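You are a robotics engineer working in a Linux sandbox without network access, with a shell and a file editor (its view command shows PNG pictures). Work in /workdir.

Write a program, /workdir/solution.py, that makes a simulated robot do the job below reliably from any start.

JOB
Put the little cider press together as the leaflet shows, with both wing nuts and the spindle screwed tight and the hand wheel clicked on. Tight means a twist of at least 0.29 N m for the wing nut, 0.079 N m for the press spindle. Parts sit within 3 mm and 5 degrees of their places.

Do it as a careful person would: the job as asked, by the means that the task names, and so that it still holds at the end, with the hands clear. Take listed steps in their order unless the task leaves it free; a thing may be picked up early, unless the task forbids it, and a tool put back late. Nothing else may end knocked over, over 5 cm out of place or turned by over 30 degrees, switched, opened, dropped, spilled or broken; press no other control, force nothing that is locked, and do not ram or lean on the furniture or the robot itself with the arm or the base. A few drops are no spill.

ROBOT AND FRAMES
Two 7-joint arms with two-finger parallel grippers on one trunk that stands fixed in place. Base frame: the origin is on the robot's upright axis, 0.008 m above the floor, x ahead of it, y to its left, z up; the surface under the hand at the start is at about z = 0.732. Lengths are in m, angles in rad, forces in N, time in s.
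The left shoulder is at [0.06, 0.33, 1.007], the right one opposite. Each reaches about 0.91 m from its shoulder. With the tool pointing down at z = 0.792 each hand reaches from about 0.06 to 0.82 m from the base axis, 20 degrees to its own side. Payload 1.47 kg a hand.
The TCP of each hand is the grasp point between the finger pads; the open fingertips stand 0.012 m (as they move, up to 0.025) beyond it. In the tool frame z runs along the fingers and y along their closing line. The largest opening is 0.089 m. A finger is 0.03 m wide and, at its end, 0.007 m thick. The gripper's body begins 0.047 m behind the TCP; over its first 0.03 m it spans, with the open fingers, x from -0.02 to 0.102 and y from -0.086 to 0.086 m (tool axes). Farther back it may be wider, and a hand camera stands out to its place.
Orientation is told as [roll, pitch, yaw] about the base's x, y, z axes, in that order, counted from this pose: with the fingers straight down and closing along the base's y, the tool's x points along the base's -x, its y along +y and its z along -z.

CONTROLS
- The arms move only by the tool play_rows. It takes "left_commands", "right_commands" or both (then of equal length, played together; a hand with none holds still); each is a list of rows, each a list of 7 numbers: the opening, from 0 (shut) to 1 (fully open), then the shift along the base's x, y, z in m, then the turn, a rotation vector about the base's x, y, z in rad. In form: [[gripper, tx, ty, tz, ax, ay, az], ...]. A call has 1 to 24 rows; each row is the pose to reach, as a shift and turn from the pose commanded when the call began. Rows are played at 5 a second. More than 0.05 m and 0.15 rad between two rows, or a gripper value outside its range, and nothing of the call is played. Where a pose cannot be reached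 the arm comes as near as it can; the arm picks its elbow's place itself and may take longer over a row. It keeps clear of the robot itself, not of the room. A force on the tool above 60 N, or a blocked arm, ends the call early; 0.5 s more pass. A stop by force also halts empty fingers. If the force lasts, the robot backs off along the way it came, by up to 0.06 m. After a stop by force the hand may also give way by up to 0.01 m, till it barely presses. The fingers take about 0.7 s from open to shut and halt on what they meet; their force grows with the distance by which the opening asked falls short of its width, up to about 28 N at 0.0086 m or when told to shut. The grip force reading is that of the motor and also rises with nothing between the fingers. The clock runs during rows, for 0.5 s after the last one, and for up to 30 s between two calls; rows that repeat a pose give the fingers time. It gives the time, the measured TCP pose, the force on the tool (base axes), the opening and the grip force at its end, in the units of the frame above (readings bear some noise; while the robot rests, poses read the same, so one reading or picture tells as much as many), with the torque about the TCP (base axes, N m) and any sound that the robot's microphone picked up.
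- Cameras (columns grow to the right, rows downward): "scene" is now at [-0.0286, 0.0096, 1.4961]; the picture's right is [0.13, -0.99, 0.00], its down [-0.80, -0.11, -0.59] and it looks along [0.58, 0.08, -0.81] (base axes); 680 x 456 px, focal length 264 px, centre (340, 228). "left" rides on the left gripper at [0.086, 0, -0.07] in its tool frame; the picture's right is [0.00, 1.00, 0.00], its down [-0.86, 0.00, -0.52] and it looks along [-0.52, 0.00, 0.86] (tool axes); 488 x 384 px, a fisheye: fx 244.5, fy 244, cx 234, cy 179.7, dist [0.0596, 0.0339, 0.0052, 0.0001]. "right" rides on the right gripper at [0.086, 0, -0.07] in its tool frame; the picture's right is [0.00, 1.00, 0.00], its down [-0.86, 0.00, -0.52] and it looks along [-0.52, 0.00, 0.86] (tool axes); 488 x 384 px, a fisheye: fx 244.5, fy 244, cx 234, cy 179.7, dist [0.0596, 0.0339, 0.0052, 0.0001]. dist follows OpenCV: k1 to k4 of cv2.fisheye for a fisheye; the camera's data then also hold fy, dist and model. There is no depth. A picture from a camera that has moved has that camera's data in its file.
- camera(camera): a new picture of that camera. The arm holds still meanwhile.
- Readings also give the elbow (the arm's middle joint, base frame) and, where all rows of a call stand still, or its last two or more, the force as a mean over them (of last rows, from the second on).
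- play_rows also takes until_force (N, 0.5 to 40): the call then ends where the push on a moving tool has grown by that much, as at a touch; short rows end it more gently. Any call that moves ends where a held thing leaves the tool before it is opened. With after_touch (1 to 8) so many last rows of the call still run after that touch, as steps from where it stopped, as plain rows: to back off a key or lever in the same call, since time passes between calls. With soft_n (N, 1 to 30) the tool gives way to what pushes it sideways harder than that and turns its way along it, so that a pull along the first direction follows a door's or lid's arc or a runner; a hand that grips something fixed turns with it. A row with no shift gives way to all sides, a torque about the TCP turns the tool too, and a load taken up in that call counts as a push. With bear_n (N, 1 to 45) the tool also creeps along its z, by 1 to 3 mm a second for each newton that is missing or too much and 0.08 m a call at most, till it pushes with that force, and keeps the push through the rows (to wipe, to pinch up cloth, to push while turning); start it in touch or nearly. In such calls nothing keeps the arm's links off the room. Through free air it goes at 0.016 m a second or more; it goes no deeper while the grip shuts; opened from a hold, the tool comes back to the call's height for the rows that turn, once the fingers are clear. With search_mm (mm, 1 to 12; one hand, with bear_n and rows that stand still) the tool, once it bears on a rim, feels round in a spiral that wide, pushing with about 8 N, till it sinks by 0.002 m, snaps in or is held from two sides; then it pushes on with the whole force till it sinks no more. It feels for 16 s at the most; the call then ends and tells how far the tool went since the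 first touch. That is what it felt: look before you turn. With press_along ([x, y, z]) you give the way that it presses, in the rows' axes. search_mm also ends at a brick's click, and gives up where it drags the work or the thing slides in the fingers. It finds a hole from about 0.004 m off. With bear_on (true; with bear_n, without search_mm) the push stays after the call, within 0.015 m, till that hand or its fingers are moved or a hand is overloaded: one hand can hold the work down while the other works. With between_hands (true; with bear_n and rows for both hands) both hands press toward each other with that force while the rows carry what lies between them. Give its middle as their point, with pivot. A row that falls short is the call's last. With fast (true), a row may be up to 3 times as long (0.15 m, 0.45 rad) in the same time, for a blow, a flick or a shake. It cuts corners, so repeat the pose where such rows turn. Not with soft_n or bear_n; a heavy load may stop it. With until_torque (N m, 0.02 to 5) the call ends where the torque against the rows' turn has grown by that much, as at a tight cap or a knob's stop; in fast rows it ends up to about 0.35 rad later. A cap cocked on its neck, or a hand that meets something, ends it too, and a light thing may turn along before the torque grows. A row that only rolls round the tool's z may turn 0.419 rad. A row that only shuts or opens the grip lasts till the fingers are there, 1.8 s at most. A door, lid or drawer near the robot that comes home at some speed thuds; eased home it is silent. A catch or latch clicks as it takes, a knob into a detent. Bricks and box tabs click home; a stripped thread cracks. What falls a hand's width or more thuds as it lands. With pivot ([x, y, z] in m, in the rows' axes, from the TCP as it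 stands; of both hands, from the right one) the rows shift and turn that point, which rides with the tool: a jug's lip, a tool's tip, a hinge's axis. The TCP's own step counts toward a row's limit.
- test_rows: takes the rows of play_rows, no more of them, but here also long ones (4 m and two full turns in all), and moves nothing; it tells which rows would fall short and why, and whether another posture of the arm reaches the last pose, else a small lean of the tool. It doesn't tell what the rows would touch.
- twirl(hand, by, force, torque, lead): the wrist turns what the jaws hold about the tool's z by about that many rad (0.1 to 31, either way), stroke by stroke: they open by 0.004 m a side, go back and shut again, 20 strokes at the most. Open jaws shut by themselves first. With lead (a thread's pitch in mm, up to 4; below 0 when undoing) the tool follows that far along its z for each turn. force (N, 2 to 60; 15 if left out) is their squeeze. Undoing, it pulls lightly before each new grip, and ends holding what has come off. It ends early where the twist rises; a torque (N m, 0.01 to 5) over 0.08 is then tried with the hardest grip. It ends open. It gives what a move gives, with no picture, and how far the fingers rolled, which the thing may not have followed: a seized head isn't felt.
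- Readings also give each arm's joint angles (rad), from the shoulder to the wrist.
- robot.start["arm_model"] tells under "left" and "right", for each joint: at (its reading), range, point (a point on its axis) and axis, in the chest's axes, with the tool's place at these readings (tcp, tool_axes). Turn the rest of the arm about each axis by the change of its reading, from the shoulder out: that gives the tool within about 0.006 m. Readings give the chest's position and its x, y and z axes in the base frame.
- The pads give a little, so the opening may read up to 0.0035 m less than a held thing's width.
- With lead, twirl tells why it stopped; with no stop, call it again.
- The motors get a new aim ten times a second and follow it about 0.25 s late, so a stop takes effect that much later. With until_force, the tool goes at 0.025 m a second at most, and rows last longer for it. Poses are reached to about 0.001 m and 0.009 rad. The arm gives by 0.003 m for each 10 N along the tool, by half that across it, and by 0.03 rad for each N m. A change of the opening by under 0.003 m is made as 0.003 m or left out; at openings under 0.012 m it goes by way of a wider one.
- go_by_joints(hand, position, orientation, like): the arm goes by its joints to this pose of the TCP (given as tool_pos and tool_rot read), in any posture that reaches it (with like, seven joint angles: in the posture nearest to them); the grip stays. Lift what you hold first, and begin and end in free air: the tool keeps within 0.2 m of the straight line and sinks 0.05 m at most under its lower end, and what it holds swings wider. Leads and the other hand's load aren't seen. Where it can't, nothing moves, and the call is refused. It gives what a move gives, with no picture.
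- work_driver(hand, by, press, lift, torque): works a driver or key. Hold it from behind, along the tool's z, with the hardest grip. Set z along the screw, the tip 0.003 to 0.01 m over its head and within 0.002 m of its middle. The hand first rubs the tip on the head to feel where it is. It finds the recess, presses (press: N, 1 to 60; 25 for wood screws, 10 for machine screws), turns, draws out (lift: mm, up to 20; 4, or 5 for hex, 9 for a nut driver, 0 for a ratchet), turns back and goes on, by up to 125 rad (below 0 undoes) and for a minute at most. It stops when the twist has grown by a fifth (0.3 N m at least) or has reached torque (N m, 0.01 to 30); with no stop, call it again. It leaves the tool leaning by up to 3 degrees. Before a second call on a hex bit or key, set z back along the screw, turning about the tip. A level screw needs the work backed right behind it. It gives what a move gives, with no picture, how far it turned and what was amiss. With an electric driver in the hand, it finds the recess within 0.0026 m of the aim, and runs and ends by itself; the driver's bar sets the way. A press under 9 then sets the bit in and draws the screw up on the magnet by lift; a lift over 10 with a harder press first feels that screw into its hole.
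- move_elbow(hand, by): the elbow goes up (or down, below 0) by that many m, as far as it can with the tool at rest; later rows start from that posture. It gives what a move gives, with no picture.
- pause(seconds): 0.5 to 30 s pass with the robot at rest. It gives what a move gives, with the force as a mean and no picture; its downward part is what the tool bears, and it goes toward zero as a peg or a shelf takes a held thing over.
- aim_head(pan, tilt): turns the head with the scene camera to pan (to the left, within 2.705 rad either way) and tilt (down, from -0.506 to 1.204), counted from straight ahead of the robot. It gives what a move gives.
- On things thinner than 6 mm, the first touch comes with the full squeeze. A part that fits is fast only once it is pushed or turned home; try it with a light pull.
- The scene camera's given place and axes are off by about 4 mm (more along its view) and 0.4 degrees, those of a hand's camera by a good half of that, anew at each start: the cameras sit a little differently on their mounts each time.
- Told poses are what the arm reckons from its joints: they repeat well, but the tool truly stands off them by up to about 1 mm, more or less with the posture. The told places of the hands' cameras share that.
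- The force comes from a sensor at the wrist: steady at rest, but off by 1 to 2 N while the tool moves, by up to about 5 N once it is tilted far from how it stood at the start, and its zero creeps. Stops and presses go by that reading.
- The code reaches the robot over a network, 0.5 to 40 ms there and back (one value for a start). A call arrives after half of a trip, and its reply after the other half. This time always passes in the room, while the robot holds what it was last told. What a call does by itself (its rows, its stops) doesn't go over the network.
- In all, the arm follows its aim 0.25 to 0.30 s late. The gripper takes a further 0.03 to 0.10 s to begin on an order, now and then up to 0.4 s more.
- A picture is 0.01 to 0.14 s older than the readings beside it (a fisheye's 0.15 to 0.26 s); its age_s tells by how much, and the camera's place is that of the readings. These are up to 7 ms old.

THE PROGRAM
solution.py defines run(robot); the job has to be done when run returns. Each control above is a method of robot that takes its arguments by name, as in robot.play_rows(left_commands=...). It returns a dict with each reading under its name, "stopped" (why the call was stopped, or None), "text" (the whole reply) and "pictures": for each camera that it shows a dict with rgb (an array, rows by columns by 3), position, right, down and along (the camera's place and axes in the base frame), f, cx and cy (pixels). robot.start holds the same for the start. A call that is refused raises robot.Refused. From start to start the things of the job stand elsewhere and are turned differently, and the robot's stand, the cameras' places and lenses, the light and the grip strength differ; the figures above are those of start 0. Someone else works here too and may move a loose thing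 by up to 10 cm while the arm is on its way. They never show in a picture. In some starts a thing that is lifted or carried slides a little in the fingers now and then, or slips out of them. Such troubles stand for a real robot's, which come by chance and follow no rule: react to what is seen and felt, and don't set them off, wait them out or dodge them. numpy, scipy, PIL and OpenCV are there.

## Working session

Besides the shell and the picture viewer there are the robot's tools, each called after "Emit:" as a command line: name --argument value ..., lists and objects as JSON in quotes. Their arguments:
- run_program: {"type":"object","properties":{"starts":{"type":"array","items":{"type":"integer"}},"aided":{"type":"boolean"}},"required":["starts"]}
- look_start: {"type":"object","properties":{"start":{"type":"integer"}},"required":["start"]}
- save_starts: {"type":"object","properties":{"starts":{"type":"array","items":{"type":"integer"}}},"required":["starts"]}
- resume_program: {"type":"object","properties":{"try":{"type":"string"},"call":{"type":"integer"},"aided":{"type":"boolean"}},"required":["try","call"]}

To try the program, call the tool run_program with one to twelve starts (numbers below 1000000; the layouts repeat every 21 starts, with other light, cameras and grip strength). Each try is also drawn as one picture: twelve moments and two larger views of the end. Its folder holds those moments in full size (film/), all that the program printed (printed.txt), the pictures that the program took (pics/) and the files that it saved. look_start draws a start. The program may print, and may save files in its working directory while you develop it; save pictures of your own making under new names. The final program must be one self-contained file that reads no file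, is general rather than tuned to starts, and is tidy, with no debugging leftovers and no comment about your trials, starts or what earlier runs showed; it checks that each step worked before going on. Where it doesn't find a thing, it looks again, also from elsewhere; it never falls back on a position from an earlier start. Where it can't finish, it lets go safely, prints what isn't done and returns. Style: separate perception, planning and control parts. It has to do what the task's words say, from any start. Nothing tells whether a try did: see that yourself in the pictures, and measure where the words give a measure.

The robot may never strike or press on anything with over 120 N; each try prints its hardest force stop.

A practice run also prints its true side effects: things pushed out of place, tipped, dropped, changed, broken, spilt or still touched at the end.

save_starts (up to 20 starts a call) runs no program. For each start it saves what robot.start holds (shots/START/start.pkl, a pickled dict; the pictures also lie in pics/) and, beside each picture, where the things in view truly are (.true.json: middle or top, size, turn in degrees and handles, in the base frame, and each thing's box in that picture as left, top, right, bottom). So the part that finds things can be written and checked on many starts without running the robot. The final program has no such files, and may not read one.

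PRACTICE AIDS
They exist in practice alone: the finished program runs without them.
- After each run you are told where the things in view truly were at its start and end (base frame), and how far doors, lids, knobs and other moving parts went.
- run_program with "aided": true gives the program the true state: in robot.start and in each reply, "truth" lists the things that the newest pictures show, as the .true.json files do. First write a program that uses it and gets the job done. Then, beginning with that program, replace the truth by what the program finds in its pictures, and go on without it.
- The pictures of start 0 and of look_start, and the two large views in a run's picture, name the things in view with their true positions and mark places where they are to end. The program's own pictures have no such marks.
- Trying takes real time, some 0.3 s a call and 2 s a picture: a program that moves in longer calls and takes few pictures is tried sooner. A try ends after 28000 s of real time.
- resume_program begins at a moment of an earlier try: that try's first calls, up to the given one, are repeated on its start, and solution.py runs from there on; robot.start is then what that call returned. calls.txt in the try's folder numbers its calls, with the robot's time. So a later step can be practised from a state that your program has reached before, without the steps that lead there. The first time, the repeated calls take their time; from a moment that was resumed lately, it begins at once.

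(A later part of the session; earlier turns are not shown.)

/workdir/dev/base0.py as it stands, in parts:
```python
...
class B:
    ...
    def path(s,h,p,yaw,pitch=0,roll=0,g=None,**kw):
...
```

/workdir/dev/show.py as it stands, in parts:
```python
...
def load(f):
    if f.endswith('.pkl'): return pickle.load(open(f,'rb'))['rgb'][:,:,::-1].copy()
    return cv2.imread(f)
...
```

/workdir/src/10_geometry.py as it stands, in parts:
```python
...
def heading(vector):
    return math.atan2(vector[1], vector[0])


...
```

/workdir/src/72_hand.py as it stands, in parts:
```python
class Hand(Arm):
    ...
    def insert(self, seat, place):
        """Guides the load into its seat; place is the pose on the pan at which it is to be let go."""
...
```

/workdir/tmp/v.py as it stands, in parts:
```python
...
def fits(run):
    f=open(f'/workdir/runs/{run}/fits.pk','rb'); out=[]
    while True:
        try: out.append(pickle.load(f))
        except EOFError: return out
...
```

```bash
cd /workdir && cat src/80_job.py dev/dbg.py dev/resume.py dev/build.py dev/ed.py tmp/v.py; cat dev/lib.py
```

```text
# ======================================================================================
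# The job
# ======================================================================================

class Job(Crew):
    """The steps of the leaflet."""

    def draw_pan_near(self):
        """Draws the pan to where both arms reach all of it, clearing its track first."""
        layout = self.layout
        place, track, blockers = plan_pan_place(layout, [hand.kinematics.shoulder for hand in self.hands.values()])
        for thing in blockers:
            self.locate(thing)
            self.lay_aside(thing, [track])
        plans = {side: plan_drag(layout, hand.kinematics, place) for side, hand in self.hands.items()}
        side = max(plans, key=lambda side: plans[side][0])
        if norm(place - layout.pan) > 0 and plans[side][0] > -9:
            self.hand(side).drag_pan(*plans[side][1:], place)
        self.gauge()

    def plan(self, thing, places_for, depth, to_mount=True):
        """A hand and its plan to bring the thing to one of the places for its side, or None."""
        for side in self.sides_for(thing.position):
            plan = plan_transfer(self.layout, self.hands[side].kinematics, thing, places_for(side), depth, to_mount)
            if plan:
                return self.hand(side), plan
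        return None, None

    def lay_aside(self, thing, keep_clear=()):
        hand, plan = self.plan(thing, lambda side: spare_places(self.layout, thing, side, keep_clear), 0.01, False)
        if plan is None:
            raise Surprise(f"the {thing.name} cannot be taken")
        hand.pick(thing, plan.grasp)
        hand.set_down(plan.place)

    def fetch(self, seat):
        """Takes a part for the seat; returns the hand and the pose on the pan to which it can bring the part."""
        layout = self.layout
        shoulders = [hand.kinematics.shoulder for hand in self.hands.values()]
        thing = min(layout.named(seat.name),
                    key=lambda thing: min(norm(thing.position - shoulder) for shoulder in shoulders) - thing.lost)
        for _ in range(3):
            self.locate(thing)
            hand, plan = self.plan(thing, lambda side: [layout.pan @ place for place in seat.places], seat.depth)
            if plan:
                place = inverse(layout.pan) @ plan.place
                hand.pick(thing, plan.grasp)
                return hand, place
            self.lay_aside(thing)
        raise Trouble(f"the {thing.name} cannot be brought to its place")

    def mount(self, seat):
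        """Sets a part into its seat and sees that it sits there."""
        layout = self.layout
        hand, place = self.fetch(seat)
        for listener in self.hands.values():
            listener.sounds = ""
        hand.insert(seat, place)
        thing = hand.release()
        expected = raised(thing.frame, -seat.fall)
        fit = fit_seated([hand.look()], thing.shape, expected, layout.around(thing))
        if not is_seated(fit, layout.pan @ seat.frame):
            fit = fit_seated(hand.look_at(expected[:3, 3], 0.2, 2), thing.shape, expected, layout.around(thing))
        if not is_seated(fit, layout.pan @ seat.frame):
            thing.frame, thing.lost = fit.frame, fit.support < 0.3
            raise Trouble(f"the {thing.name} does not sit in its place")
        layout.things.remove(thing)
        thing.frame = inverse(layout.pan) @ fit.frame
        layout.mounted.append(thing)

    def screw_tight(self):
        """Screws the part that was mounted last down onto the beam."""
        layout, part = self.layout, self.layout.mounted[-1]
        thread, height = THREADS[part.name], layout.table + BEAM_TOP + 4 * MM
        frame = layout.pan @ part.frame
        side = max(self.hands, key=lambda side: plan_turning(self.hands[side].kinematics, frame, height, thread)[1]
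                   - 0.15 * self.hands[side].is_near(self.hands[side].parking))
        hand = self.hand(side)
        hand.travel(raised(plan_turning(hand.kinematics, frame, height, thread)[0], HOVER + 0.01), thread.opening)
        fit = fit_screw([hand.look()], part.shape, frame)
        if fit.support < 0.3:
            raise Surprise(f"the {part.name} is not where it was")
        tool = plan_turning(hand.kinematics, fit.frame, height, thread)[0]
        hand.travel(raised(tool, HOVER))
        hand.screw_tight(part, tool)
        fit = fit_screw([hand.look()], part.shape, pose((*tool[:2, 3], layout.table + BEAM_TOP)))
        part.frame = inverse(layout.pan) @ fit.frame
        if fit.support < 0.3 or abs(part.position[2] - BEAM_TOP) > 3.5 * MM:
            raise Trouble(f"the {part.name} is tight but not down on the beam")

    def click_wheel_on(self):
        """Presses the wheel home, unless it has clicked as it was set on."""
        layout, wheel = self.layout, self.layout.mounted[-1]
        if not any(hand.has_clicked() for hand in self.hands.values()):
            hand = self.hand("right")
            hand.press_on(carry(layout.pan @ wheel.frame, Z * WHEEL_HUB), (15, 25, 35, 45, 45))
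            if not hand.has_clicked():
                raise Trouble("the wheel does not click on")

    def steps(self):
        yield "looking the table over", self.survey
        yield "drawing the pan near", self.draw_pan_near
        for seat in [PLATE_SEAT, *STAVE_SEATS, HOOP_SEAT, RAM_SEAT, BEAM_SEAT, *NUT_SEATS, SPINDLE_SEAT, WHEEL_SEAT]:
            yield f"mounting the {seat.name}", functools.partial(self.mount, seat)
            if seat.name in THREADS:
                yield f"screwing the {seat.name} tight", self.screw_tight
        yield "clicking the wheel on", self.click_wheel_on

    def put_back(self, hand):
        """Lays the hand's load onto a free place."""
        load, layout = hand.load, self.layout
        places = spare_places(layout, load, hand.side)
        tools = [place @ inverse(load.frame) for place in places]
        scores = rate_places(layout.relief(), hand.kinematics, tools, [hand.grasp.release] * len(tools), 0.01)
        for best in np.argsort(-scores):
            if scores[best] > -9 and hand.can_reach(raised(tools[best], 0.02)):
                return hand.set_down(places[best])
        raise Trouble(f"there is no place to lay the {load.name} down")

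    def recover(self, trouble):
        """Empties the hands and, after a surprise, looks again at everything."""
        for hand in self.hands.values():
            if lowest(hand.pose, hand.points()) < self.layout.table + 0.25:
                hand.rise(HOVER)
            if hand.load is not None:
                self.put_back(hand)
        if isinstance(trouble, Surprise) and self.layout.things:
            self.take_stock()

    def persist(self, step, attempts=6):
        """Does a step, trying again after a trouble; tells whether it is done."""
        trouble = None
        for _ in range(attempts):
            try:
                if trouble is not None:
                    self.recover(trouble)
                step()
                return True
            except Trouble as new_trouble:
                print(f"Trouble: {new_trouble}.")
                trouble = new_trouble
        return False

    def withdraw(self):
        self.recover(None)
        for hand in self.hands.values():
            hand.park()


def run(robot):
    job = Job(robot)
    steps = list(job.steps())
    while steps and job.persist(steps[0][1]):
        steps.pop(0)
    if not job.persist(job.withdraw):
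        print("The hands could not be withdrawn.")
    if steps:
        print("Not done: " + "; ".join(dict.fromkeys(label for label, _ in steps)) + ".")
    else:
        print("The cider press is put together.")
import pickle as _pk, time as _time, sys as _sys
np.set_printoptions(precision=1, suppress=True, linewidth=200)
_call, _look = Arm.call, Arm.look
_count = [0]; _t0 = _time.time(); _state = {}
def _dbg_call(self, control, **a):
    try: r = _call(self, control, **a)
    finally: _count[0] += 1
    notes = [l for l in r["text"].split("\n") if (l.split(":")[0] not in r or l.startswith(("stopped", "heard"))) and "joints allow" not in l and l != "taken" and "as much as was asked" not in l and not l.startswith("truth")]
    for l in notes:
        if "push on the tool grew" not in l and "force grew" not in l and "torque grew" not in l and "it sank and bears" not in l: print(f"   #{_count[0]} {self.side[0]} !", l[:330])
    if "search_mm" in a: print("   #%d search z %.1f" % (_count[0], self.pose[2, 3] * 1000))
    if r.get("truth"): _state["truth"] = r["truth"]
    return r
def _dbg_look(self):
    v = _look(self); v.tag = f"v{_count[0]:04d}{self.side[0]}"
    _pk.dump(dict(frame=v.frame, tool=v.tool, opening=v.opening, picture=v.picture, correction=self.correction, truth=_state.get("truth")), open(v.tag + ".pkl", "wb"))
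    return v
_init = View.__init__
def _dbg_init(self, picture, *a, **k):
    _init(self, picture, *a, **k); self.picture = picture
View.__init__ = _dbg_init
Arm.call, Arm.look = _dbg_call, _dbg_look
def say(a, tag=""):
    print(f"#{_count[0]}", tag, "p", a.pose[:3, 3] * 1000, "F", a.force, "T", (a.torque*100).round(), "w %.1f" % (a.opening * 1000), "gf", a._reading("grip_force"))
def show(tag, f):
    fr = getattr(f, "frame", f)
    print(tag, fr[:3, 3] * 1000, "x", (fr[:3, 0] * 1000).round(), "z", (fr[:3, 2] * 1000).round(), "" if fr is f else "sup %.2f n %d" % (f.support, f.count))
_depth = [0]
def _trace_fit(name, guess_at):
    inner = globals()[name]
    def outer(*a, **k):
        _depth[0] += 1
        try: f = inner(*a, **k)
        finally: _depth[0] -= 1
        if not _depth[0]:
            vs = a[0] if isinstance(a[0], list) else [a[0]] if isinstance(a[0], View) else []
            g = f[0] if isinstance(f, list) and f else f
            if isinstance(g, Fit):
                d = difference(a[guess_at], g.frame) if guess_at is not None else None
                print("  ", name, a[1].name if len(a) > 1 and isinstance(a[1], Kind) else "", *[getattr(v, "tag", "?") for v in vs], "sup %.2f n %d" % (g.support, g.count), "at", g.frame[:3, 3] * 1000,
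                      *(["d", d[:3] * 1000, np.degrees(d[3:])] if d is not None else ["scores", [round(x.score, 2) for x in f]] if isinstance(f, list) else []))
                _pk.dump((name, [getattr(v, "tag", "?") for v in vs], a[1].name if len(a) > 1 and isinstance(a[1], Kind) else None, a[guess_at] if guess_at is not None else None, g.frame, g.support), open("fits.pk", "ab"))
        return f
    globals()[name] = outer
for _n, _g in (("fit_pose", 2), ("fit_resting", 2), ("fit_closely", 2), ("fit_held", 2), ("fit_press", 2), ("fit_seated", 2), ("fit_screw", 2), ("find_press", 2), ("search", None), ("find_pan", None)):
    _trace_fit(_n, _g)
def _trace(cls, name, after):
    inner = getattr(cls, name)
    def outer(self, *a, **k):
        r = inner(self, *a, **k); after(self, a, k, r); return r
    setattr(cls, name, outer)
_trace(Hand, "lower", lambda h, a, k, r: print("   #%d lower %.0fN left %.1f dxy" % (_count[0], a[1], r * 1000), (h.pose[:2, 3] - a[0][:2, 3]) * 1000, "F", h.force))
_trace(Arm, "grip", lambda h, a, k, r: a[0] == 0 and not _state.get("screwing") and print("   #%d shut %.1f F" % (_count[0], r * 1000), h.force, "tilt %.0f" % np.degrees(angle_between(h.pose[:3, 2], -Z))))
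_screw, _twist = Hand.screw_tight, Arm.twist
def _dbg_screw(self, *a):
    _state["screwing"] = log = []
    log.append("")
    try: return _screw(self, *a)
    finally: print("   twists", *log, "tilt %.1f" % np.degrees(angle_between(self.pose[:3, 2], -Z))); _state["screwing"] = None
def _dbg_twist(self, angle, *a, **k):
    r = _twist(self, angle, *a, **k); _state.get("screwing", []).append(("S" if angle > .1 else "") + "%.0f" % (self.torque[2] * 100)); return r
Hand.screw_tight, Arm.twist = _dbg_screw, _dbg_twist
_calibrate = calibrate
def calibrate(*a):
    c, s = _calibrate(*a); print("   calibrate", difference(np.eye(4), c) * 1000, "%.2f" % s); return c, s
if "Job" in globals():
    _steps = Job.steps
    def _dbg_steps(self):
        for label, step in _steps(self):
            if any(w in label for w in globals().get("SKIP", ())): continue
            def wrapped(label=label, step=step):
                h = self.hands["left"]; print("== #%d %s t=%.0f real=%.0f" % (_count[0], label, h.readings.get("time", 0), _time.time() - _t0), flush=True)
                _pk.dump(dict(layout=[self.layout.table, self.layout.pan, [(t.name, t.frame) for t in self.layout.mounted], [(t.name, t.frame, t.doubtful, t.lost) for t in self.layout.things]],
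                              hands={s: (h.correction, h.asked) for s, h in self.hands.items()}, readings={k: v for k, v in h.readings.items() if k != "pictures"}, label=label, start={k: h.robot.start[k] for k in ("arm_model", "chest position", "chest axes")}), open("state%04d.pk" % _count[0], "wb"))
                return step()
            yield label, wrapped
    Job.steps = _dbg_steps
    _run = run
    def run(robot):
        _run(robot); print("." * 1500)
def restore(robot, path):
    s = _pk.load(open('/workdir/' + path, 'rb')); st = int(path.split('start')[1].split('/')[0]) % 21
    base = _pk.load(open('/workdir/shots/%d/start.pkl' % min(st, 19), 'rb'))
    robot.start = {**base, **s.get('start', {})}; job = Job(robot); L = job.layout
    L.table, L.pan = s['layout'][:2]
    def mk(n, f, *flags):
        t = Thing(KINDS[n], f, RACK if n == 'rack' else None)
        if flags: t.doubtful, t.lost = flags
        return t
    L.mounted = [mk(*t) for t in s['layout'][2]]; L.things = [mk(*t) for t in s['layout'][3]]
    for side, h in job.hands.items(): h.correction, h.asked = s['hands'][side]
    job.hands['left'].call('pause', seconds=.5)
    return job
import glob,sys
def source(): return ''.join(open(f).read() for f in sorted(glob.glob('/workdir/src/*.py'))).rstrip('\n')+'\n'
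if __name__=='__main__':
    s=source()
    for f in sys.argv[1:]: s+='\n\n'+open(f).read()
    open('/workdir/solution.py','w').write(s)
    compile(s,'solution.py','exec')
def sub(f,a,b,n=1):
    s=open(f).read(); assert s.count(a)>=1,(f,a); open(f,'w').write(s.replace(a,b) if n==0 else s.replace(a,b,n))
def cut(f,start,end,new=''):
    s=open(f).read(); a=s.index(start); b=s.index(end,a+1) if end else len(s); open(f,'w').write(s[:a]+new+s[b:])
import sys; sys.path.insert(0,'/workdir/dev')
from lib import *
SH={k:v.shape for k,v in KINDS.items()}
def fits(run):
    f=open(f'/workdir/runs/{run}/fits.pk','rb'); out=[]
    while True:
        try: out.append(pickle.load(f))
        except EOFError: return out
if __name__=='__main__':
    ims=[]
    for a in sys.argv[1:]:
        run,tag,*rest=a.split(':'); v=lv(f'/workdir/runs/{run}/{tag}.pkl'); fs=[f for f in fits(run) if tag in f[1]]
        if rest and rest[0]=='full' or not fs: ims.append(cv2.resize((255*(v.d['rgb'][...,::-1]/255.)**.65).astype(np.uint8),None,fx=1,fy=1)); continue
        f=fs[0]; name=f[2] or rest[0]; fr=v.tool@f[4] if f[0]=='fit_held' else f[4]
        ims.append(draw(v,SH[name],fr,420,int(rest[1]) if len(rest)>1 else 25))
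    tile(ims,3,'/workdir/tmp/a.png')
import sys,pickle,glob,os,json,time; sys.path.insert(0,'/workdir/dev')
import build
open('/workdir/tmp/sol_mod.py','w').write(build.source()); sys.path.insert(0,'/workdir/tmp')
from sol_mod import *
from rect import tile
np.set_printoptions(precision=2,suppress=True,linewidth=170)
def rpy_pose(p,r): return pose(p,Rotation.from_euler('xyz',r).as_matrix()@np.diag([-1.,1,-1]))
NOM=pose((0.086,0,-0.07),np.array([[0,1,0],[-.8566,0,-.516],[-.516,0,.8566]]).T)
def load(f,corr=np.eye(4),opening=None):
    d=pickle.load(open(f,'rb')); r=d.get('read',{}); tool=None; op=None; h=None
    if d.get('model')=='fisheye':
        if 'left_tool_pos' in r:
            h='left' if norm(d['position']-np.array(r['left_tool_pos']))<.13 and abs(norm(d['position']-np.array(r['left_tool_pos']))-.111)<abs(norm(d['position']-np.array(r['right_tool_pos']))-.111) else 'right'
            tool=rpy_pose(r[h+'_tool_pos'],r[h+'_tool_rot']); op=r[h+'_grip_width']
        else:
            tool=View(d).frame@inverse(NOM); op=0.0888
    v=View(d,corr,tool,op if opening is None else opening); v.d=d; v.hand=h; return v
def draw(v,shape,frame,sc=3,pad=12,gam=.65,box=None,extra=()):
    P=shape.seen_from(carry(inverse(frame),v.eye)); ok=~shape.hides(P,carry(inverse(frame),v.eye)); W=carry(frame,P); ok&=v.shows(W)
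    uv=v.project(W[ok])
    H,Wd=v.rgb.shape[:2]
    if box is None: box=[int(max(0,uv[:,0].min()-pad)),int(max(0,uv[:,1].min()-pad)),int(min(Wd,uv[:,0].max()+pad)),int(min(H,uv[:,1].max()+pad))] if len(uv) else [0,0,Wd,H]
    im=(255*(v.d['rgb'][box[1]:box[3],box[0]:box[2],::-1]/255.)**gam).astype(np.uint8)
    if sc>20: sc=sc/max(im.shape[:2])
    im=cv2.resize(im,None,fx=sc,fy=sc,interpolation=cv2.INTER_CUBIC)
    for p in (uv-box[:2]+.5)*sc-.5: cv2.circle(im,(int(round(p[0]*8)),int(round(p[1]*8))),7,(0,255,0),-1,cv2.LINE_AA,3)
    return im
def bundle(views,model,x0,sig,reaches=(6,4,3,2,2,1.5,1.5),hand=True):
    """model(x)-> (shape, [frame per view], [camera correction per view]); same sample count for all x"""
    x=np.array(x0,float); sig=np.array(sig,float); free=np.nonzero(sig>0)[0]
    def pts(x):
        sh,fr,co=model(x); out=[]
        for i,(v,f,c) in enumerate(zip(views,fr,co)):
            s=sh[i] if isinstance(sh,list) else sh
            cf=v.frame@c; e=carry(inverse(f),cf[:3,3]); P=s.seen_from(e); out.append((s,f,cf,e,P,v.project(carry(f,P),cf)))
        return out
    for reach in reaches:
        base=pts(x); obs=[]
        for v,(s,f,cf,e,P,uv) in zip(views,base):
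            old=v.frame; v.frame=cf; W=carry(f,P); ok=~s.hides(P,e)
            t=v.tool
            if not hand: v.tool=None
            ok&=v.shows(W); v.tool=t
            obs.append((ok,*v.edges_near(W[ok],s.tangents[ok]@f[:3,:3].T,reach)) if ok.any() else (ok,np.zeros((0,2)),np.zeros((0,2)),np.zeros(0))); v.frame=old
        def res(b): return np.concatenate([np.sum((o[1]-bb[5][o[0]])*o[2],1) for o,bb in zip(obs,b)])
        r=res(base); w=np.concatenate([o[3] for o in obs]); J=np.zeros((len(r),len(free)))
        for k,j in enumerate(free):
            y=x.copy(); y[j]+=1e-5; J[:,k]=(r-res(pts(y)))/1e-5
        d=np.zeros(len(free))
        for it in range(6):
            e=r-J@d; ww=w/(1+(e/max(.4,reach/5))**2)*.5
            H=J.T@(J*ww[:,None])+np.diag(1/sig[free]**2); d=np.linalg.solve(H,J.T@(ww*r)-(x-x0)[free]/sig[free]**2)
        x[free]+=d
    e=r-J@d; sd=np.zeros(len(x)); sd[free]=np.sqrt(np.diag(np.linalg.inv(H)))
    return x,sd,(np.mean(w*(abs(e)<1)),np.sqrt(np.average(np.minimum(e*e,1),weights=w)))
def tw(x): return nudged(np.eye(4),np.asarray(x))
def truth(v,name): return [t for t in v.d['truth'] if t['name']==name]
def true_pan(v):
    t=truth(v,'press pan')[0]; a=np.radians(t['yaw']); return flat(np.array([*t['centre'][:2],t['foot_top_z'][0]])+0.0115*bearing(a+PI/2),a)

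def mount_fix(vs):
    m=np.mean([inverse(u.tool)@u.frame for u in vs],0); m=pose(m[:3,3],Rotation.from_matrix(m[:3,:3]).as_matrix())
    for v in vs: v.tool=v.frame@inverse(m)
_C={}
def corr(st,hn):
    f='/workdir/tmp/corr.pkl'
    if not _C and os.path.exists(f): _C.update(pickle.load(open(f,'rb')))
    if (st,hn) not in _C:
        vs=[load(f'/workdir/runs/007_start{st}/{hn}{n}.pkl') for n in range(6)]; mount_fix(vs)
        _C[st,hn]=calibrate(vs[2:],true_pan(vs[0]))[0]; pickle.dump(_C,open(f,'wb'))
    return _C[st,hn]
def sv(st,n): return load(f'/workdir/runs/007_start{st}/{n}.pkl',corr(st,n[0]) if n!='scene' else np.eye(4))
def rays(v,uv):
    from cam import Cam
    c=Cam(v.d); c.p=v.eye; c.R=v.frame[:3,:3]; return c
def lv(f):
    d=pickle.load(open(f,'rb')); v=View(d['picture'],d['correction'],d['tool'],d['opening']); v.d=d['picture']; return v
def true_rack(v):
    s=truth(v,'oak stave'); P=np.array([t['centre'] for t in s]); assert len(P)==12
    c=P.mean(0); u=np.linalg.svd(P[:,:2]-c[:2])[2][0]; return flat([c[0],c[1],c[2]-.06],heading(u))
def state(path):
    s=pickle.load(open('/workdir/runs/'+path,'rb')); L=Layout(); L.table,L.pan=s['layout'][:2]
    mk=lambda n,f: Thing(KINDS[n],f,RACK if n=='rack' else None)
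    L.mounted=[mk(*t[:2]) for t in s['layout'][2]]; L.things=[mk(*t[:2]) for t in s['layout'][3]]
    return L,{h:Kinematics(s['start'],h) for h in ('left','right')},s
```

```bash
cd /workdir && for s in 23 24 25 26 27 28 29 30 31 32 33 34; do echo "--- $s"; grep -n -E "Trouble|!|Not done|put together" runs/025_start$s/printed.txt | cut -c1-220 | uniq -f1 | head -14; done
```

```text
--- 23
156:Trouble: the nut cannot be taken.
197:Not done: mounting the nut; screwing the nut tight; mounting the spindle; screwing the spindle tight; mounting the wheel; clicking the wheel on.
--- 24
174:Trouble: the fingers did not get hold of the nut.
183:Trouble: the nut cannot be taken.
205:Not done: mounting the nut; screwing the nut tight; mounting the spindle; screwing the spindle tight; mounting the wheel; clicking the wheel on.
--- 25
180:Trouble: the fingers did not get hold of the nut.
208:   #660 r ! stopped in row 12 (right hand): the force on the tool passed its limit at 60 N (the readings are from after the stop); the commanded pose is now the measured one
227:Trouble: the wheel does not sit in its place.
239:   #784 r ! heard: snap
240:The cider press is put together.
--- 26
171:Trouble: the fingers did not get hold of the nut.
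174:Trouble: the nut is not where it was.
207:Not done: screwing the nut tight; mounting the nut; mounting the spindle; screwing the spindle tight; mounting the wheel; clicking the wheel on.
--- 27
156:Trouble: the nut cannot be taken.
197:Not done: mounting the nut; screwing the nut tight; mounting the spindle; screwing the spindle tight; mounting the wheel; clicking the wheel on.
--- 28
140:Trouble: the hoop does not sit in its place.
189:Trouble: the nut does not sit in its place.
193:Trouble: the right arm falls short.
202:Not done: mounting the nut; screwing the nut tight; mounting the spindle; screwing the spindle tight; mounting the wheel; clicking the wheel on.
--- 29
25:Trouble: the plate is not where it was.
163:Trouble: the nut cannot be taken.
206:Not done: mounting the nut; screwing the nut tight; mounting the spindle; screwing the spindle tight; mounting the wheel; clicking the wheel on.
--- 30
168:Trouble: the fingers did not get hold of the nut.
171:Trouble: the nut is not where it was.
204:Not done: screwing the nut tight; mounting the nut; mounting the spindle; screwing the spindle tight; mounting the wheel; clicking the wheel on.
--- 31
22:   #49 l ! stopped in row 11 (left hand): the force on the tool passed its limit at 60 N (the readings are from after the stop); the commanded pose is now the measured one
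176:Trouble: the fingers did not get hold of the nut.
223:   #800 r ! heard: snap
224:The cider press is put together.
--- 32
56:Trouble: the stave does not sit in its place.
243:   #778 r ! heard: snap
244:The cider press is put together.
--- 33
165:Trouble: the nut cannot be taken.
206:Not done: mounting the nut; screwing the nut tight; mounting the spindle; screwing the spindle tight; mounting the wheel; clicking the wheel on.
--- 34
25:Trouble: the plate is not where it was.
112:Trouble: the stave does not sit in its place.
116:Trouble: the stave is not to be found.
135:Not done: mounting the stave; mounting the hoop; mounting the ram; mounting the beam; mounting the nut; screwing the nut tight; mounting the spindle; screwing the spindle tight; mounting the wheel; clicking the wheel
```

```bash
cd /workdir && sed -n '1,30p;150,160p' runs/025_start23/printed.txt | cut -c1-200; echo ------; sed -n '150,186p' runs/025_start24/printed.txt | cut -c1-200; echo -----; sed -n '158,180p' runs/025_start26/printed.txt | cut -c1-200
```

```text
== #0 looking the table over t=0 real=0
   calibrate [-1.2  0.2  2.9 -0.2 -0.7 -1. ] 0.85
   calibrate [ 1.2  1.7  0.5 -0.9 -1.  -5.1] 0.89
   find_pan  sup 0.76 n 2369 at [639.6   8.7 740.6]
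   search rack sup 0.64 n 3623 at [707.9 302.1 740.7] scores [1.08, 0.83, 0.81]
   search board sup 0.69 n 636 at [ 757.2 -304.5  741.7] scores [1.42, 0.87, 0.64]
   search hoop sup 0.81 n 659 at [501.2 237.2 741.8] scores [1.69, 0.41, 0.32]
   search ram sup 0.70 n 744 at [ 673.8 -189.7  740.8] scores [1.45, 0.57, 0.44]
   search plate sup 0.63 n 371 at [454.4 430.1 741.2] scores [1.25, 0.53, 0.42]
   search beam sup 0.71 n 768 at [ 514.3 -328.9  741.7] scores [1.49, 0.88, 0.82]
   search wheel sup 0.69 n 618 at [ 873.1 -246.5  740.5] scores [1.44, 0.35, 0.3]
   search spindle sup 0.38 n 531 at [ 701.6 -557.2  756.2] scores [0.8, 0.47, 0.44]
   search nut sup 0.58 n 281 at [ 816.4 -431.2  750.1] scores [1.26, 1.02, 0.55]
   search nut sup 0.58 n 281 at [ 816.4 -431.2  750.1] scores [1.26, 1.02, 0.55]
== #20 drawing the pan near t=43 real=197
   fit_pose  v0028r v0031r v0033r v0036r sup 0.69 n 2794 at [505.8  19.4 741.2] d [-0.7  5.   0.5] [0.  0.  2.1]
   calibrate [-0.2 -0.2  0.1 -2.4  1.8 -0.4] 0.78
   fit_pose  v0028r v0031r v0033r v0036r sup 0.75 n 2794 at [505.7  19.4 741.6] d [-0.1  0.   0.4] [0.  0.  0.1]
   fit_pose  v0040l v0043l v0045l v0048l sup 0.67 n 2797 at [506.3  20.3 742.2] d [0.6 0.9 0.6] [0. 0. 0.]
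   calibrate [-0.1  0.2 -0.2  1.5  1.6  0. ] 0.80
   fit_pose  v0040l v0043l v0045l v0048l sup 0.75 n 2797 at [506.3  20.4 742.1] d [ 0.   0.1 -0.1] [0. 0. 0.]
== #48 mounting the plate t=151 real=266
   fit_closely plate v0050l v0052l sup 0.74 n 270 at [455.6 429.2 743.1] d [ 1.2 -0.8  1.9] [0. 0. 0.]
   fit_resting plate v0056l sup 0.66 n 115 at [455.8 429.9 743.2] d [0.3 0.6 0.1] [0. 0. 0.]
   #58 lower 5N left -0.2 dxy [0.3 0.3] F [-0.3 -0.7  0.1]
   #59 shut 15.6 F [-0.4 -0.6  0.3] tilt 14
   fit_held  v0064l sup 0.70 n 83 at [-10.    0.3  31.9] d [ 0.3  0.  -0.8] [-0.  -0.3 -0. ]
   fit_press  v0064l sup 0.79 n 360 at [506.6  20.6 742.3] d [0.3 0.2 0.2] [0.  0.  0.1]
   #68 lower 5N left 1.6 dxy [ 1.1 -0.6] F [-0.1 -0.4  1.1]
   fit_seated  v0071l sup 0.70 n 115 at [507.2  19.7 773.9] d [-0.4 -0.3 -0. ] [ 0.2 -0.2 -0. ]
   fit_held  v0347r sup 0.65 n 130 at [-0.4  0.1 25.6] d [-0.   0.4  0.8] [0.  0.3 0.1]
   fit_press  v0347r sup 0.69 n 245 at [504.7  19.2 740.5] d [-0.  -0.6 -0.5] [ 0.   0.  -0.2]
   #351 lower 5N left -0.0 dxy [0.7 0.8] F [-0.2 -0.2 -2.5]
   fit_seated  v0354r sup 0.70 n 151 at [505.6  20.1 923.1] d [0.3 0.1 0.6] [-0.1  0.   0.1]
== #354 mounting the nut t=684 real=728
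   fit_closely nut v0358r v0362r sup 0.63 n 246 at [ 815.8 -430.9  750.8] d [-0.6  0.3  0.6] [ 1.4 -0.4  0.1]
Trouble: the nut cannot be taken.
   find_press  sup 0.50 n 2278 at [505.   19.2 740.1] d [ 0.4  0.  -0.4] [ 0.   0.  -0.1]
   fit_resting board v0367r v0369r v0365r sup 0.64 n 633 at [ 756.7 -305.2  742.7] d [-0.5 -0.7  1. ] [ 0.  0. -0.]
   fit_resting wheel v0367r v0369r sup 0.73 n 497 at [ 872.5 -247.3  741.6] d [-0.6 -0.8  1.1] [-0.5 -1.2  0. ]
   fit_resting spindle v0367r v0365r v0369r sup 0.37 n 525 at [ 702.3 -558.3  756.3] d [ 0.7 -1.1  0.1] [ 0.  -3.8  0.4]
------
   fit_held  v0352r sup 0.67 n 116 at [ 0.4  0.3 25.6] d [-0.   0.2 -0.1] [0.  0.2 0. ]
   fit_press  v0352r sup 0.84 n 259 at [516.1  -6.3 743.4] d [ 0.  -0.1 -0.3] [ 0.   0.  -0.1]
   #356 lower 5N left 9.9 dxy [0.5 0.2] F [ 0.3  0.8 -2.2]
   #357 search z 951.2
   fit_seated  v0360r sup 0.59 n 157 at [515.7  -5.5 925.7] d [ 0.4 -0.3  0.1] [-1.4 -0.1  0.3]
== #360 mounting the nut t=692 real=745
   fit_closely nut v0364r v0368r sup 0.55 n 277 at [ 567.5 -413.3  752.7] d [-0.7  0.7 -0.6] [0.5 1.6 1.4]
   fit_resting nut v0372r sup 0.65 n 137 at [ 566.8 -413.5  753.1] d [-0.7 -0.2  0.4] [-0.4  0.5 -1. ]
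   #374 lower 5N left 0.1 dxy [0.2 0.4] F [ 0.1 -0.2 -0.4]
   #375 shut 45.5 F [1.1 0.  2. ] tilt 0
   fit_held  v0379r sup 0.56 n 122 at [-17.    0.1  14.8] d [-0.3 -0.3  0. ] [ 0.   1.3 -0. ]
   fit_press  v0379r sup 0.49 n 471 at [516.5  -5.9 743.3] d [ 0.4  0.4 -0.1] [ 0.   0.  -0.3]
   #383 lower 5N left 1.7 dxy [0.3 0. ] F [-1.2 -2.2 -1.8]
   fit_seated  v0386r sup 0.55 n 138 at [ 530.7 -109.   949.2] d [ 0.1 -0.2 -0.9] [ 0.1  0.2 -0.3]
== #386 screwing the nut tight t=739 real=784
   fit_screw  v0388r sup 0.44 n 159 at [ 530.7 -109.3  949.5] d [-0.  -0.3  0.3] [-0.  -0.   0.1]
   #390 lower 4N left -0.4 dxy [-0.   0.3] F [-0.2 -0.5 -0.2]
   twists  S4 S1 S2 S1 S1 S5 S4 S4 S1 S4 S4 S4 S-16 15 20 22 22 32 34 36 39 46 tilt 0.8
   fit_screw  v0452r sup 0.58 n 135 at [ 531.1 -109.3  942.8] d [ 0.3  0.  -1. ] [ 0.3 -0.1  1.9]
== #452 mounting the nut t=900 real=1129
   fit_closely nut v0456r v0460r sup 0.59 n 282 at [ 613.1 -362.   752.9] d [-0.6  0.4 -1. ] [  0.1 -10.   -0.4]
   fit_resting nut v0464r sup 0.64 n 130 at [ 612.8 -362.2  752.9] d [-0.2 -0.2 -0. ] [-0.2  0.  -0.3]
   #466 lower 5N left 0.2 dxy [ 0.3 -0.3] F [-0.6 -0.3 -0.2]
   #467 shut 12.1 F [-0.5 -0.9  3.7] tilt 9
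Trouble: the fingers did not get hold of the nut.
== #469 mounting the nut t=932 real=1151
   fit_closely nut v0473r v0477r sup 0.56 n 282 at [ 615.3 -355.7  753.7] d [2.4 6.4 0.8] [-0.3 -0.7  1.8]
   fit_resting nut v0481r sup 0.65 n 121 at [ 615.3 -355.9  753.5] d [ 0.  -0.2 -0.2] [-0.2  0.6 -0.1]
   #483 lower 5N left 0.1 dxy [ 0.3 -0.7] F [-0.2 -0.6 -0.2]
   #484 shut 12.1 F [-0.7 -0.9  0.3] tilt 17
Trouble: the fingers did not get hold of the nut.
== #486 mounting the nut t=964 real=1173
   fit_closely nut v0490r v0494r sup 0.57 n 282 at [ 617.5 -350.8  753.8] d [2.1 5.1 0.2] [ 1.8 -1.3  1. ]
Trouble: the nut cannot be taken.
   find_press  sup 0.57 n 2335 at [516.5  -6.1 744. ] d [-0.  -0.2  0.7] [0.  0.  0.2]
   fit_resting board v0499r v0501r v0497r sup 0.62 n 633 at [ 749.1 -337.9  745.8] d [0.6 0.6 0.6] [ 0.   0.  -0.3]
   fit_resting wheel v0499r v0501r sup 0.71 n 499 at [ 913.2 -314.1  743.2] d [ 0.4  0.6 -0.8] [ 0.  -0.6  0. ]
-----
   fit_closely nut v0359r v0363r sup 0.64 n 265 at [ 632.  -271.7  742.6] d [ 0.7 -0.8 -0.5] [2.1 2.  0.1]
   fit_resting nut v0368r sup 0.79 n 137 at [ 631.5 -272.8  743.2] d [-0.5 -1.   0.7] [-1.3 -1.4 -0.7]
   #371 lower 5N left -0.4 dxy [ 0.3 -0.4] F [-0.3 -0.2  0.2]
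   #372 shut 46.0 F [0.8 0.  3. ] tilt 25
   fit_held  v0375r sup 0.33 n 130 at [-4.8 -0.3 27.7] d [2.5 0.5 1.3] [-0.   2.   0.1]
   fit_press  v0375r sup 0.69 n 577 at [561.2  39.5 733.2] d [-0.1 -0.6  0.1] [ 0.  0. -0.]
   #377 lower 5N left 8.6 dxy [ 0.3 -0.1] F [-0.2 -0.6 -0.2]
   #378 search z 957.9
   fit_seated  v0381r sup 0.61 n 146 at [576.8 -62.9 940.6] d [ 0.4  0.3 -0.4] [ 0.   0.1 -1.7]
== #381 screwing the nut tight t=778 real=861
   fit_screw  v0383r sup 0.49 n 150 at [577.2 -62.1 940.7] d [0.4 0.7 0.1] [-0.3  0.1  0. ]
   #385 lower 4N left -0.6 dxy [ 0.5 -0.4] F [ 0.3 -0.1  0. ]
   twists  S1 S1 S1 S1 S-3 S1 S1 S2 S0 S1 S10 tilt 2.5
Trouble: the fingers did not get hold of the nut.
== #435 screwing the nut tight t=924 real=1207
   fit_screw  v0437r sup 0.14 n 137 at [577.  -63.3 941.9] d [ 0.2 -0.5  1.3] [ -0.8  -0.8 112.6]
Trouble: the nut is not where it was.
   find_press  sup 0.61 n 2731 at [563.4  34.9 733.5] d [ 2.2 -4.6  0.3] [ 0.   0.  -0.2]
   fit_resting board v0443r v0445r v0441r sup 0.78 n 614 at [ 777.  -273.5  735.1] d [-1.9 -0.8  1.2] [0.  0.  0.7]
   fit_resting wheel v0443r v0445r sup 0.76 n 500 at [ 907.1 -283.6  734.7] d [-0.  -1.2  1.8] [-0.4  0.3 -0. ]
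   fit_resting spindle v0443r v0441r v0445r sup 0.60 n 521 at [ 714.2 -418.1  749.1] d [-0.3 -0.9  0.2] [1.7 0.1 0.8]
   fit_resting nut v0443r v0441r v0447r sup 0.58 n 422 at [ 644.  -335.9  742.4] d [ 0.4 -0.7 -0.6] [ 2.  -0.3  0.3]
== #455 screwing the nut tight t=958 real=1235
```

```bash
cd /workdir && sed -n '168,240p' runs/025_start25/printed.txt | cut -c1-200; ls runs/025_start25 | grep -v -E "^v|^state"
```

```text
   #407 search z 965.8
   fit_seated  v0410r sup 0.74 n 140 at [479.3 -60.3 948.1] d [ 0.2  0.2 -0.5] [ 0.   0.1 -0. ]
== #410 screwing the nut tight t=792 real=823
   fit_screw  v0412r sup 0.54 n 150 at [478.7 -60.2 949. ] d [-0.6  0.1  0.9] [ 0.2  0.1 -0.1]
   #414 lower 4N left 0.2 dxy [-0.   0.2] F [-0.1  0.  -0.1]
   twists  S3 S3 S4 S2 S4 S3 S2 S4 S3 S2 S3 S3 S-2 1 16 10 16 20 19 -2 11 11 11 14 -1 5 24 34 35 25 32 39 39 47 tilt 0.1
   fit_screw  v0488r sup 0.74 n 135 at [478.4 -59.4 942.2] d [-0.3  0.9  0.3] [0.1 0.1 9.2]
== #488 mounting the nut t=967 real=1218
   fit_closely nut v0492r v0496r sup 0.79 n 274 at [ 810.4 -173.4  751.6] d [-0.1 -0.5 -0.3] [-0.   0.1 -0.2]
   fit_resting nut v0500r sup 0.70 n 138 at [ 810.7 -173.9  751.9] d [ 0.3 -0.5  0.3] [-0.1  0.1 -0.6]
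   #504 lower 5N left 0.2 dxy [ 0.5 -0.1] F [-0.3  0.3 -0.7]
   #505 shut 15.6 F [-0.7  1.4  1.1] tilt 34
Trouble: the fingers did not get hold of the nut.
== #507 mounting the nut t=1003 real=1241
   fit_closely nut v0511r v0515r sup 0.31 n 286 at [ 816.  -179.   747.5] d [ 5.3 -5.1 -4.4] [ 3.3 -2.   4.6]
   fit_resting nut v0519r sup 0.50 n 141 at [ 817.5 -180.1  747.4] d [ 1.6 -1.2 -0.1] [-0.3 -0.1 -2.5]
   #522 lower 5N left 0.9 dxy [0.3 0.1] F [0.2 0.1 0.7]
   #523 shut 19.6 F [-1.7  1.2  2.6] tilt 43
   fit_held  v0528r sup 0.19 n 90 at [-12.  -10.8  24.2] d [0.7 0.  1.6] [ 0.   0.8 -0. ]
   #529 lower 3N left -4.9 dxy [ 0.1 -0.4] F [-0.6  0.4  0.5]
   fit_closely nut v0535r v0539r sup 0.76 n 281 at [ 486.4 -329.2  757.8] d [ 6.2  1.2 10.8] [ 1.2 31.3 -1.6]
   fit_resting nut v0543r sup 0.73 n 136 at [ 486.1 -328.8  757.3] d [-0.3  0.4 -0.5] [-0.2  0.4  0.2]
   #545 lower 5N left 0.0 dxy [-0.1 -0.4] F [-0.1  0.7 -0.1]
   #546 shut 46.0 F [-0.2  0.5  0. ] tilt 26
   fit_held  v0550r sup 0.70 n 123 at [-6.9  0.3 18.6] d [-0.4  0.5  0.1] [-0.   0.6  0.2]
   fit_press  v0550r sup 0.72 n 309 at [475.5  44.1 741.3] d [-2.1  1.6 -0.7] [ 0.   0.  -0.3]
   #552 lower 5N left 2.5 dxy [0.1 0.6] F [-0.1 -0.2  0.1]
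   fit_seated  v0555r sup 0.80 n 137 at [472.9 148.6 948.3] d [ 0.2 -0.1 -0.5] [-0.  -0.1 -0.3]
== #555 screwing the nut tight t=1096 real=1311
   fit_screw  v0557r sup 0.59 n 150 at [472.8 149.2 947.7] d [-0.   0.6 -0.6] [-0.3 -0.1  0. ]
   #559 lower 4N left -0.6 dxy [-1.2  0.3] F [-0.3  0.8 -0.1]
   twists  S3 S4 S3 S4 S3 S3 S3 S3 S2 S3 S3 S3 S-3 4 19 12 11 12 18 11 11 9 0 7 16 18 18 31 32 31 39 42 46 tilt 0.0
   fit_screw  v0635r sup 0.71 n 136 at [473.7 150.8 940.8] d [ 0.9  1.6 -1.2] [0.2 0.2 9.5]
== #635 mounting the spindle t=1273 real=1636
   fit_closely spindle v0639r v0643r sup 0.53 n 344 at [ 654.7 -370.7  758.2] d [ 0.1 -0.9 -0.1] [ 1.  -0.1 -0.2]
   fit_resting spindle v0648r sup 0.57 n 168 at [ 654.7 -370.4  758.2] d [0.  0.3 0. ] [ 2.6 -0.3  1. ]
   #651 lower 5N left -0.6 dxy [-0.3 -0.5] F [ 0.2  1.2 -0.1]
   #652 shut 28.8 F [-0.1  1.3  0.1] tilt 0
   fit_held  v0656r sup 0.62 n 121 at [-9.   0.  11.5] d [-0.4  0.3  0.4] [ 0.   1.1 -0.1]
   fit_press  v0656r sup 0.62 n 48 at [474.8  45.8 741.2] d [-0.7  1.7 -0.1] [ 0.   0.  -0.4]
   #660 r ! stopped in row 12 (right hand): the force on the tool passed its limit at 60 N (the readings are from after the stop); the commanded pose is now the measured one
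   #660 lower 5N left 3.0 dxy [ 1.2 -0.5] F [ 0.3  1.3 -2. ]
   fit_seated  v0663r sup 0.67 n 131 at [475.3  45.8 949.7] d [-0.6  0.6 -2.5] [-0.2  0.1  0. ]
== #663 screwing the spindle tight t=1326 real=1672
   fit_screw  v0666r sup 0.59 n 149 at [475.   45.5 949.2] d [-0.3 -0.4 -0.5] [-0.1 -0.2  0. ]
   #668 lower 4N left 0.7 dxy [0.1 0.6] F [0.2 1.4 0.1]
   twists  S0 S0 S1 S1 S0 S1 S1 S0 S-1 S2 S0 S-9 10 16 72 tilt 0.2
   fit_screw  v0723r sup 0.63 n 147 at [474.7  45.7 941.2] d [-0.3  0.2 -0.8] [ 0. -0. -0.]
== #723 mounting the wheel t=1473 real=1895
   fit_closely wheel v0727r v0731r sup 0.52 n 477 at [ 803.7 -370.2  749.1] d [-1.5  2.3  5.6] [12.6 10.5 -0.3]
   fit_resting wheel v0735r sup 0.61 n 221 at [ 804.3 -370.4  752. ] d [ 0.6 -0.2  2.8] [-0.3  1.3 -0. ]
   #737 lower 5N left 0.7 dxy [-0.6 -0.1] F [ 0.4  1.  -0.2]
   #738 shut 56.0 F [ 0.3  1.1 -0.1] tilt 23
   fit_held  v0742r sup 0.63 n 210 at [-10.2   0.1  23.1] d [-0.1  0.5 -0. ] [ 0.  -2.2 -0.1]
   fit_press  v0742r sup 0.66 n 267 at [475.5  47.  741.3] d [0.7 1.2 0.1] [0.  0.  0.7]
   #746 lower 5N left 13.1 dxy [-0.5 -0.2] F [ 0.2  0.9 -0.7]
   #747 search z 983.7
   fit_seated  v0750r sup 0.77 n 225 at [475.3  40.9 959.4] d [ 0.2 -0.8  0.6] [-0.4 -0.1 -0. ]
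   fit_seated  v0753r v0755r sup 0.64 n 437 at [474.9  40.9 959. ] d [-0.1 -0.7  0.2] [ 0.1 -0.1 -0. ]
Trouble: the wheel does not sit in its place.
== #755 mounting the wheel t=1545 real=1991
   fit_closely wheel v0760l v0762l sup 0.56 n 437 at [475.2  40.8 959. ] d [ 0.2 -0.1 -0.1] [ 0.7  2.3 -0. ]
   fit_resting wheel v0764l sup 0.60 n 243 at [475.2  40.6 959.3] d [ 0.  -0.2  0.3] [-1.8  1.6  0. ]
   #767 lower 5N left -0.8 dxy [0.2 0.4] F [-0.2  0.1 -0.2]
   #768 shut 55.6 F [-0.3  0.4  2.3] tilt 2
   fit_held  v0771l sup 0.53 n 228 at [ 0.6  0.2 24.9] d [0.3 0.1 1.6] [-0.   3.1 -0. ]
   fit_press  v0771l sup 0.58 n 606 at [475.1  41.7 741. ] d [-0.3 -5.3 -0.3] [ 0.   0.  -1.1]
   #775 lower 5N left 1.8 dxy [ 0.2 -1. ] F [ 1.3 -2.5  0.2]
   fit_seated  v0778l sup 0.58 n 244 at [475.5  40.3 957.9] d [ 0.2 -0.3  0.2] [-0.1  0.2  0. ]
== #778 clicking the wheel on t=1584 real=2029
   #781 lower 3N left -0.9 dxy [-0.  -0.2] F [0.3 1.1 0.4]
   #784 r ! heard: snap
The cider press is put together.
calls.txt
film
film.png
fits.pk
pics
printed.txt
solution.py
```

```bash
cd /workdir && python3 tmp/v.py 025_start24:v0456r 025_start24:v0460r 025_start24:v0464r 025_start25:v0492r 025_start25:v0496r 025_start25:v0500r 025_start25:v0511r 025_start25:v0515r 025_start25:v0528r:nut && python3 - <<'E'
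import sys; sys.path.insert(0,'/workdir/tmp'); sys.path.insert(0,'/workdir/dev')
from v import *
for s in range(23,35):
    for f in fits(f'025_start{s}'):
        if f[0]=='fit_closely' and f[2] in('nut',):
            L=pickle.load(open(sorted(glob.glob(f'/workdir/runs/025_start{s}/state*.pk'))[-1],'rb'))['layout']
            fr=f[4]; print(s,f[1][0],(fr[:2,3]*1000).round(),'h %.1f'%((fr[2,3]-L[0])*1000),'roll %.0f pitch %.0f'%(np.degrees(np.arcsin(fr[2,0])),np.degrees(np.arcsin(fr[2,2]))),'yaw %.0f'%np.degrees(heading(fr[:3,2])),'%.2f'%f[5])
E
```

```text
23 v0358r [ 816. -431.] h 8.7 roll -0 pitch -0 yaw 72 0.63
24 v0364r [ 568. -413.] h 8.0 roll 1 pitch -0 yaw -19 0.55
24 v0456r [ 613. -362.] h 8.2 roll -17 pitch 1 yaw 80 0.59
24 v0473r [ 615. -356.] h 9.0 roll -18 pitch 1 yaw 82 0.56
24 v0490r [ 617. -351.] h 9.0 roll -18 pitch 2 yaw 82 0.57
25 v0361r [ 725. -314.] h 18.6 roll 1 pitch 3 yaw 100 0.64
25 v0385r [ 482. -328.] h 9.8 roll -17 pitch 1 yaw -47 0.71
25 v0492r [ 810. -173.] h 8.6 roll -0 pitch 1 yaw -36 0.79
25 v0511r [ 816. -179.] h 4.6 roll 4 pitch 0 yaw -32 0.31
25 v0535r [ 486. -329.] h 14.9 roll 1 pitch -31 yaw -2 0.76
26 v0359r [ 632. -272.] h 9.2 roll 1 pitch 2 yaw 103 0.64
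27 v0359r [ 594. -391.] h 8.5 roll 4 pitch 0 yaw 170 0.45
28 v0403r [ 793. -208.] h 8.3 roll -1 pitch 1 yaw -74 0.57
28 v0426r [ 481. -298.] h 8.4 roll 18 pitch 0 yaw -179 0.58
29 v0379r [ 433. -351.] h 8.9 roll -1 pitch 2 yaw 132 0.59
30 v0366r [ 788. -125.] h 8.3 roll -1 pitch 3 yaw 147 0.58
31 v0390r [ 619. -103.] h 9.2 roll -1 pitch -0 yaw 21 0.62
31 v0500r [ 692. -172.] h 9.0 roll -0 pitch 1 yaw 15 0.57
32 v0459r [ 523. -138.] h 9.8 roll 2 pitch -0 yaw -150 0.71
32 v0564r [ 630. -419.] h 8.2 roll -1 pitch 1 yaw -86 0.69
33 v0375r [ 794. -366.] h 9.4 roll 0 pitch -1 yaw 161 0.69
```

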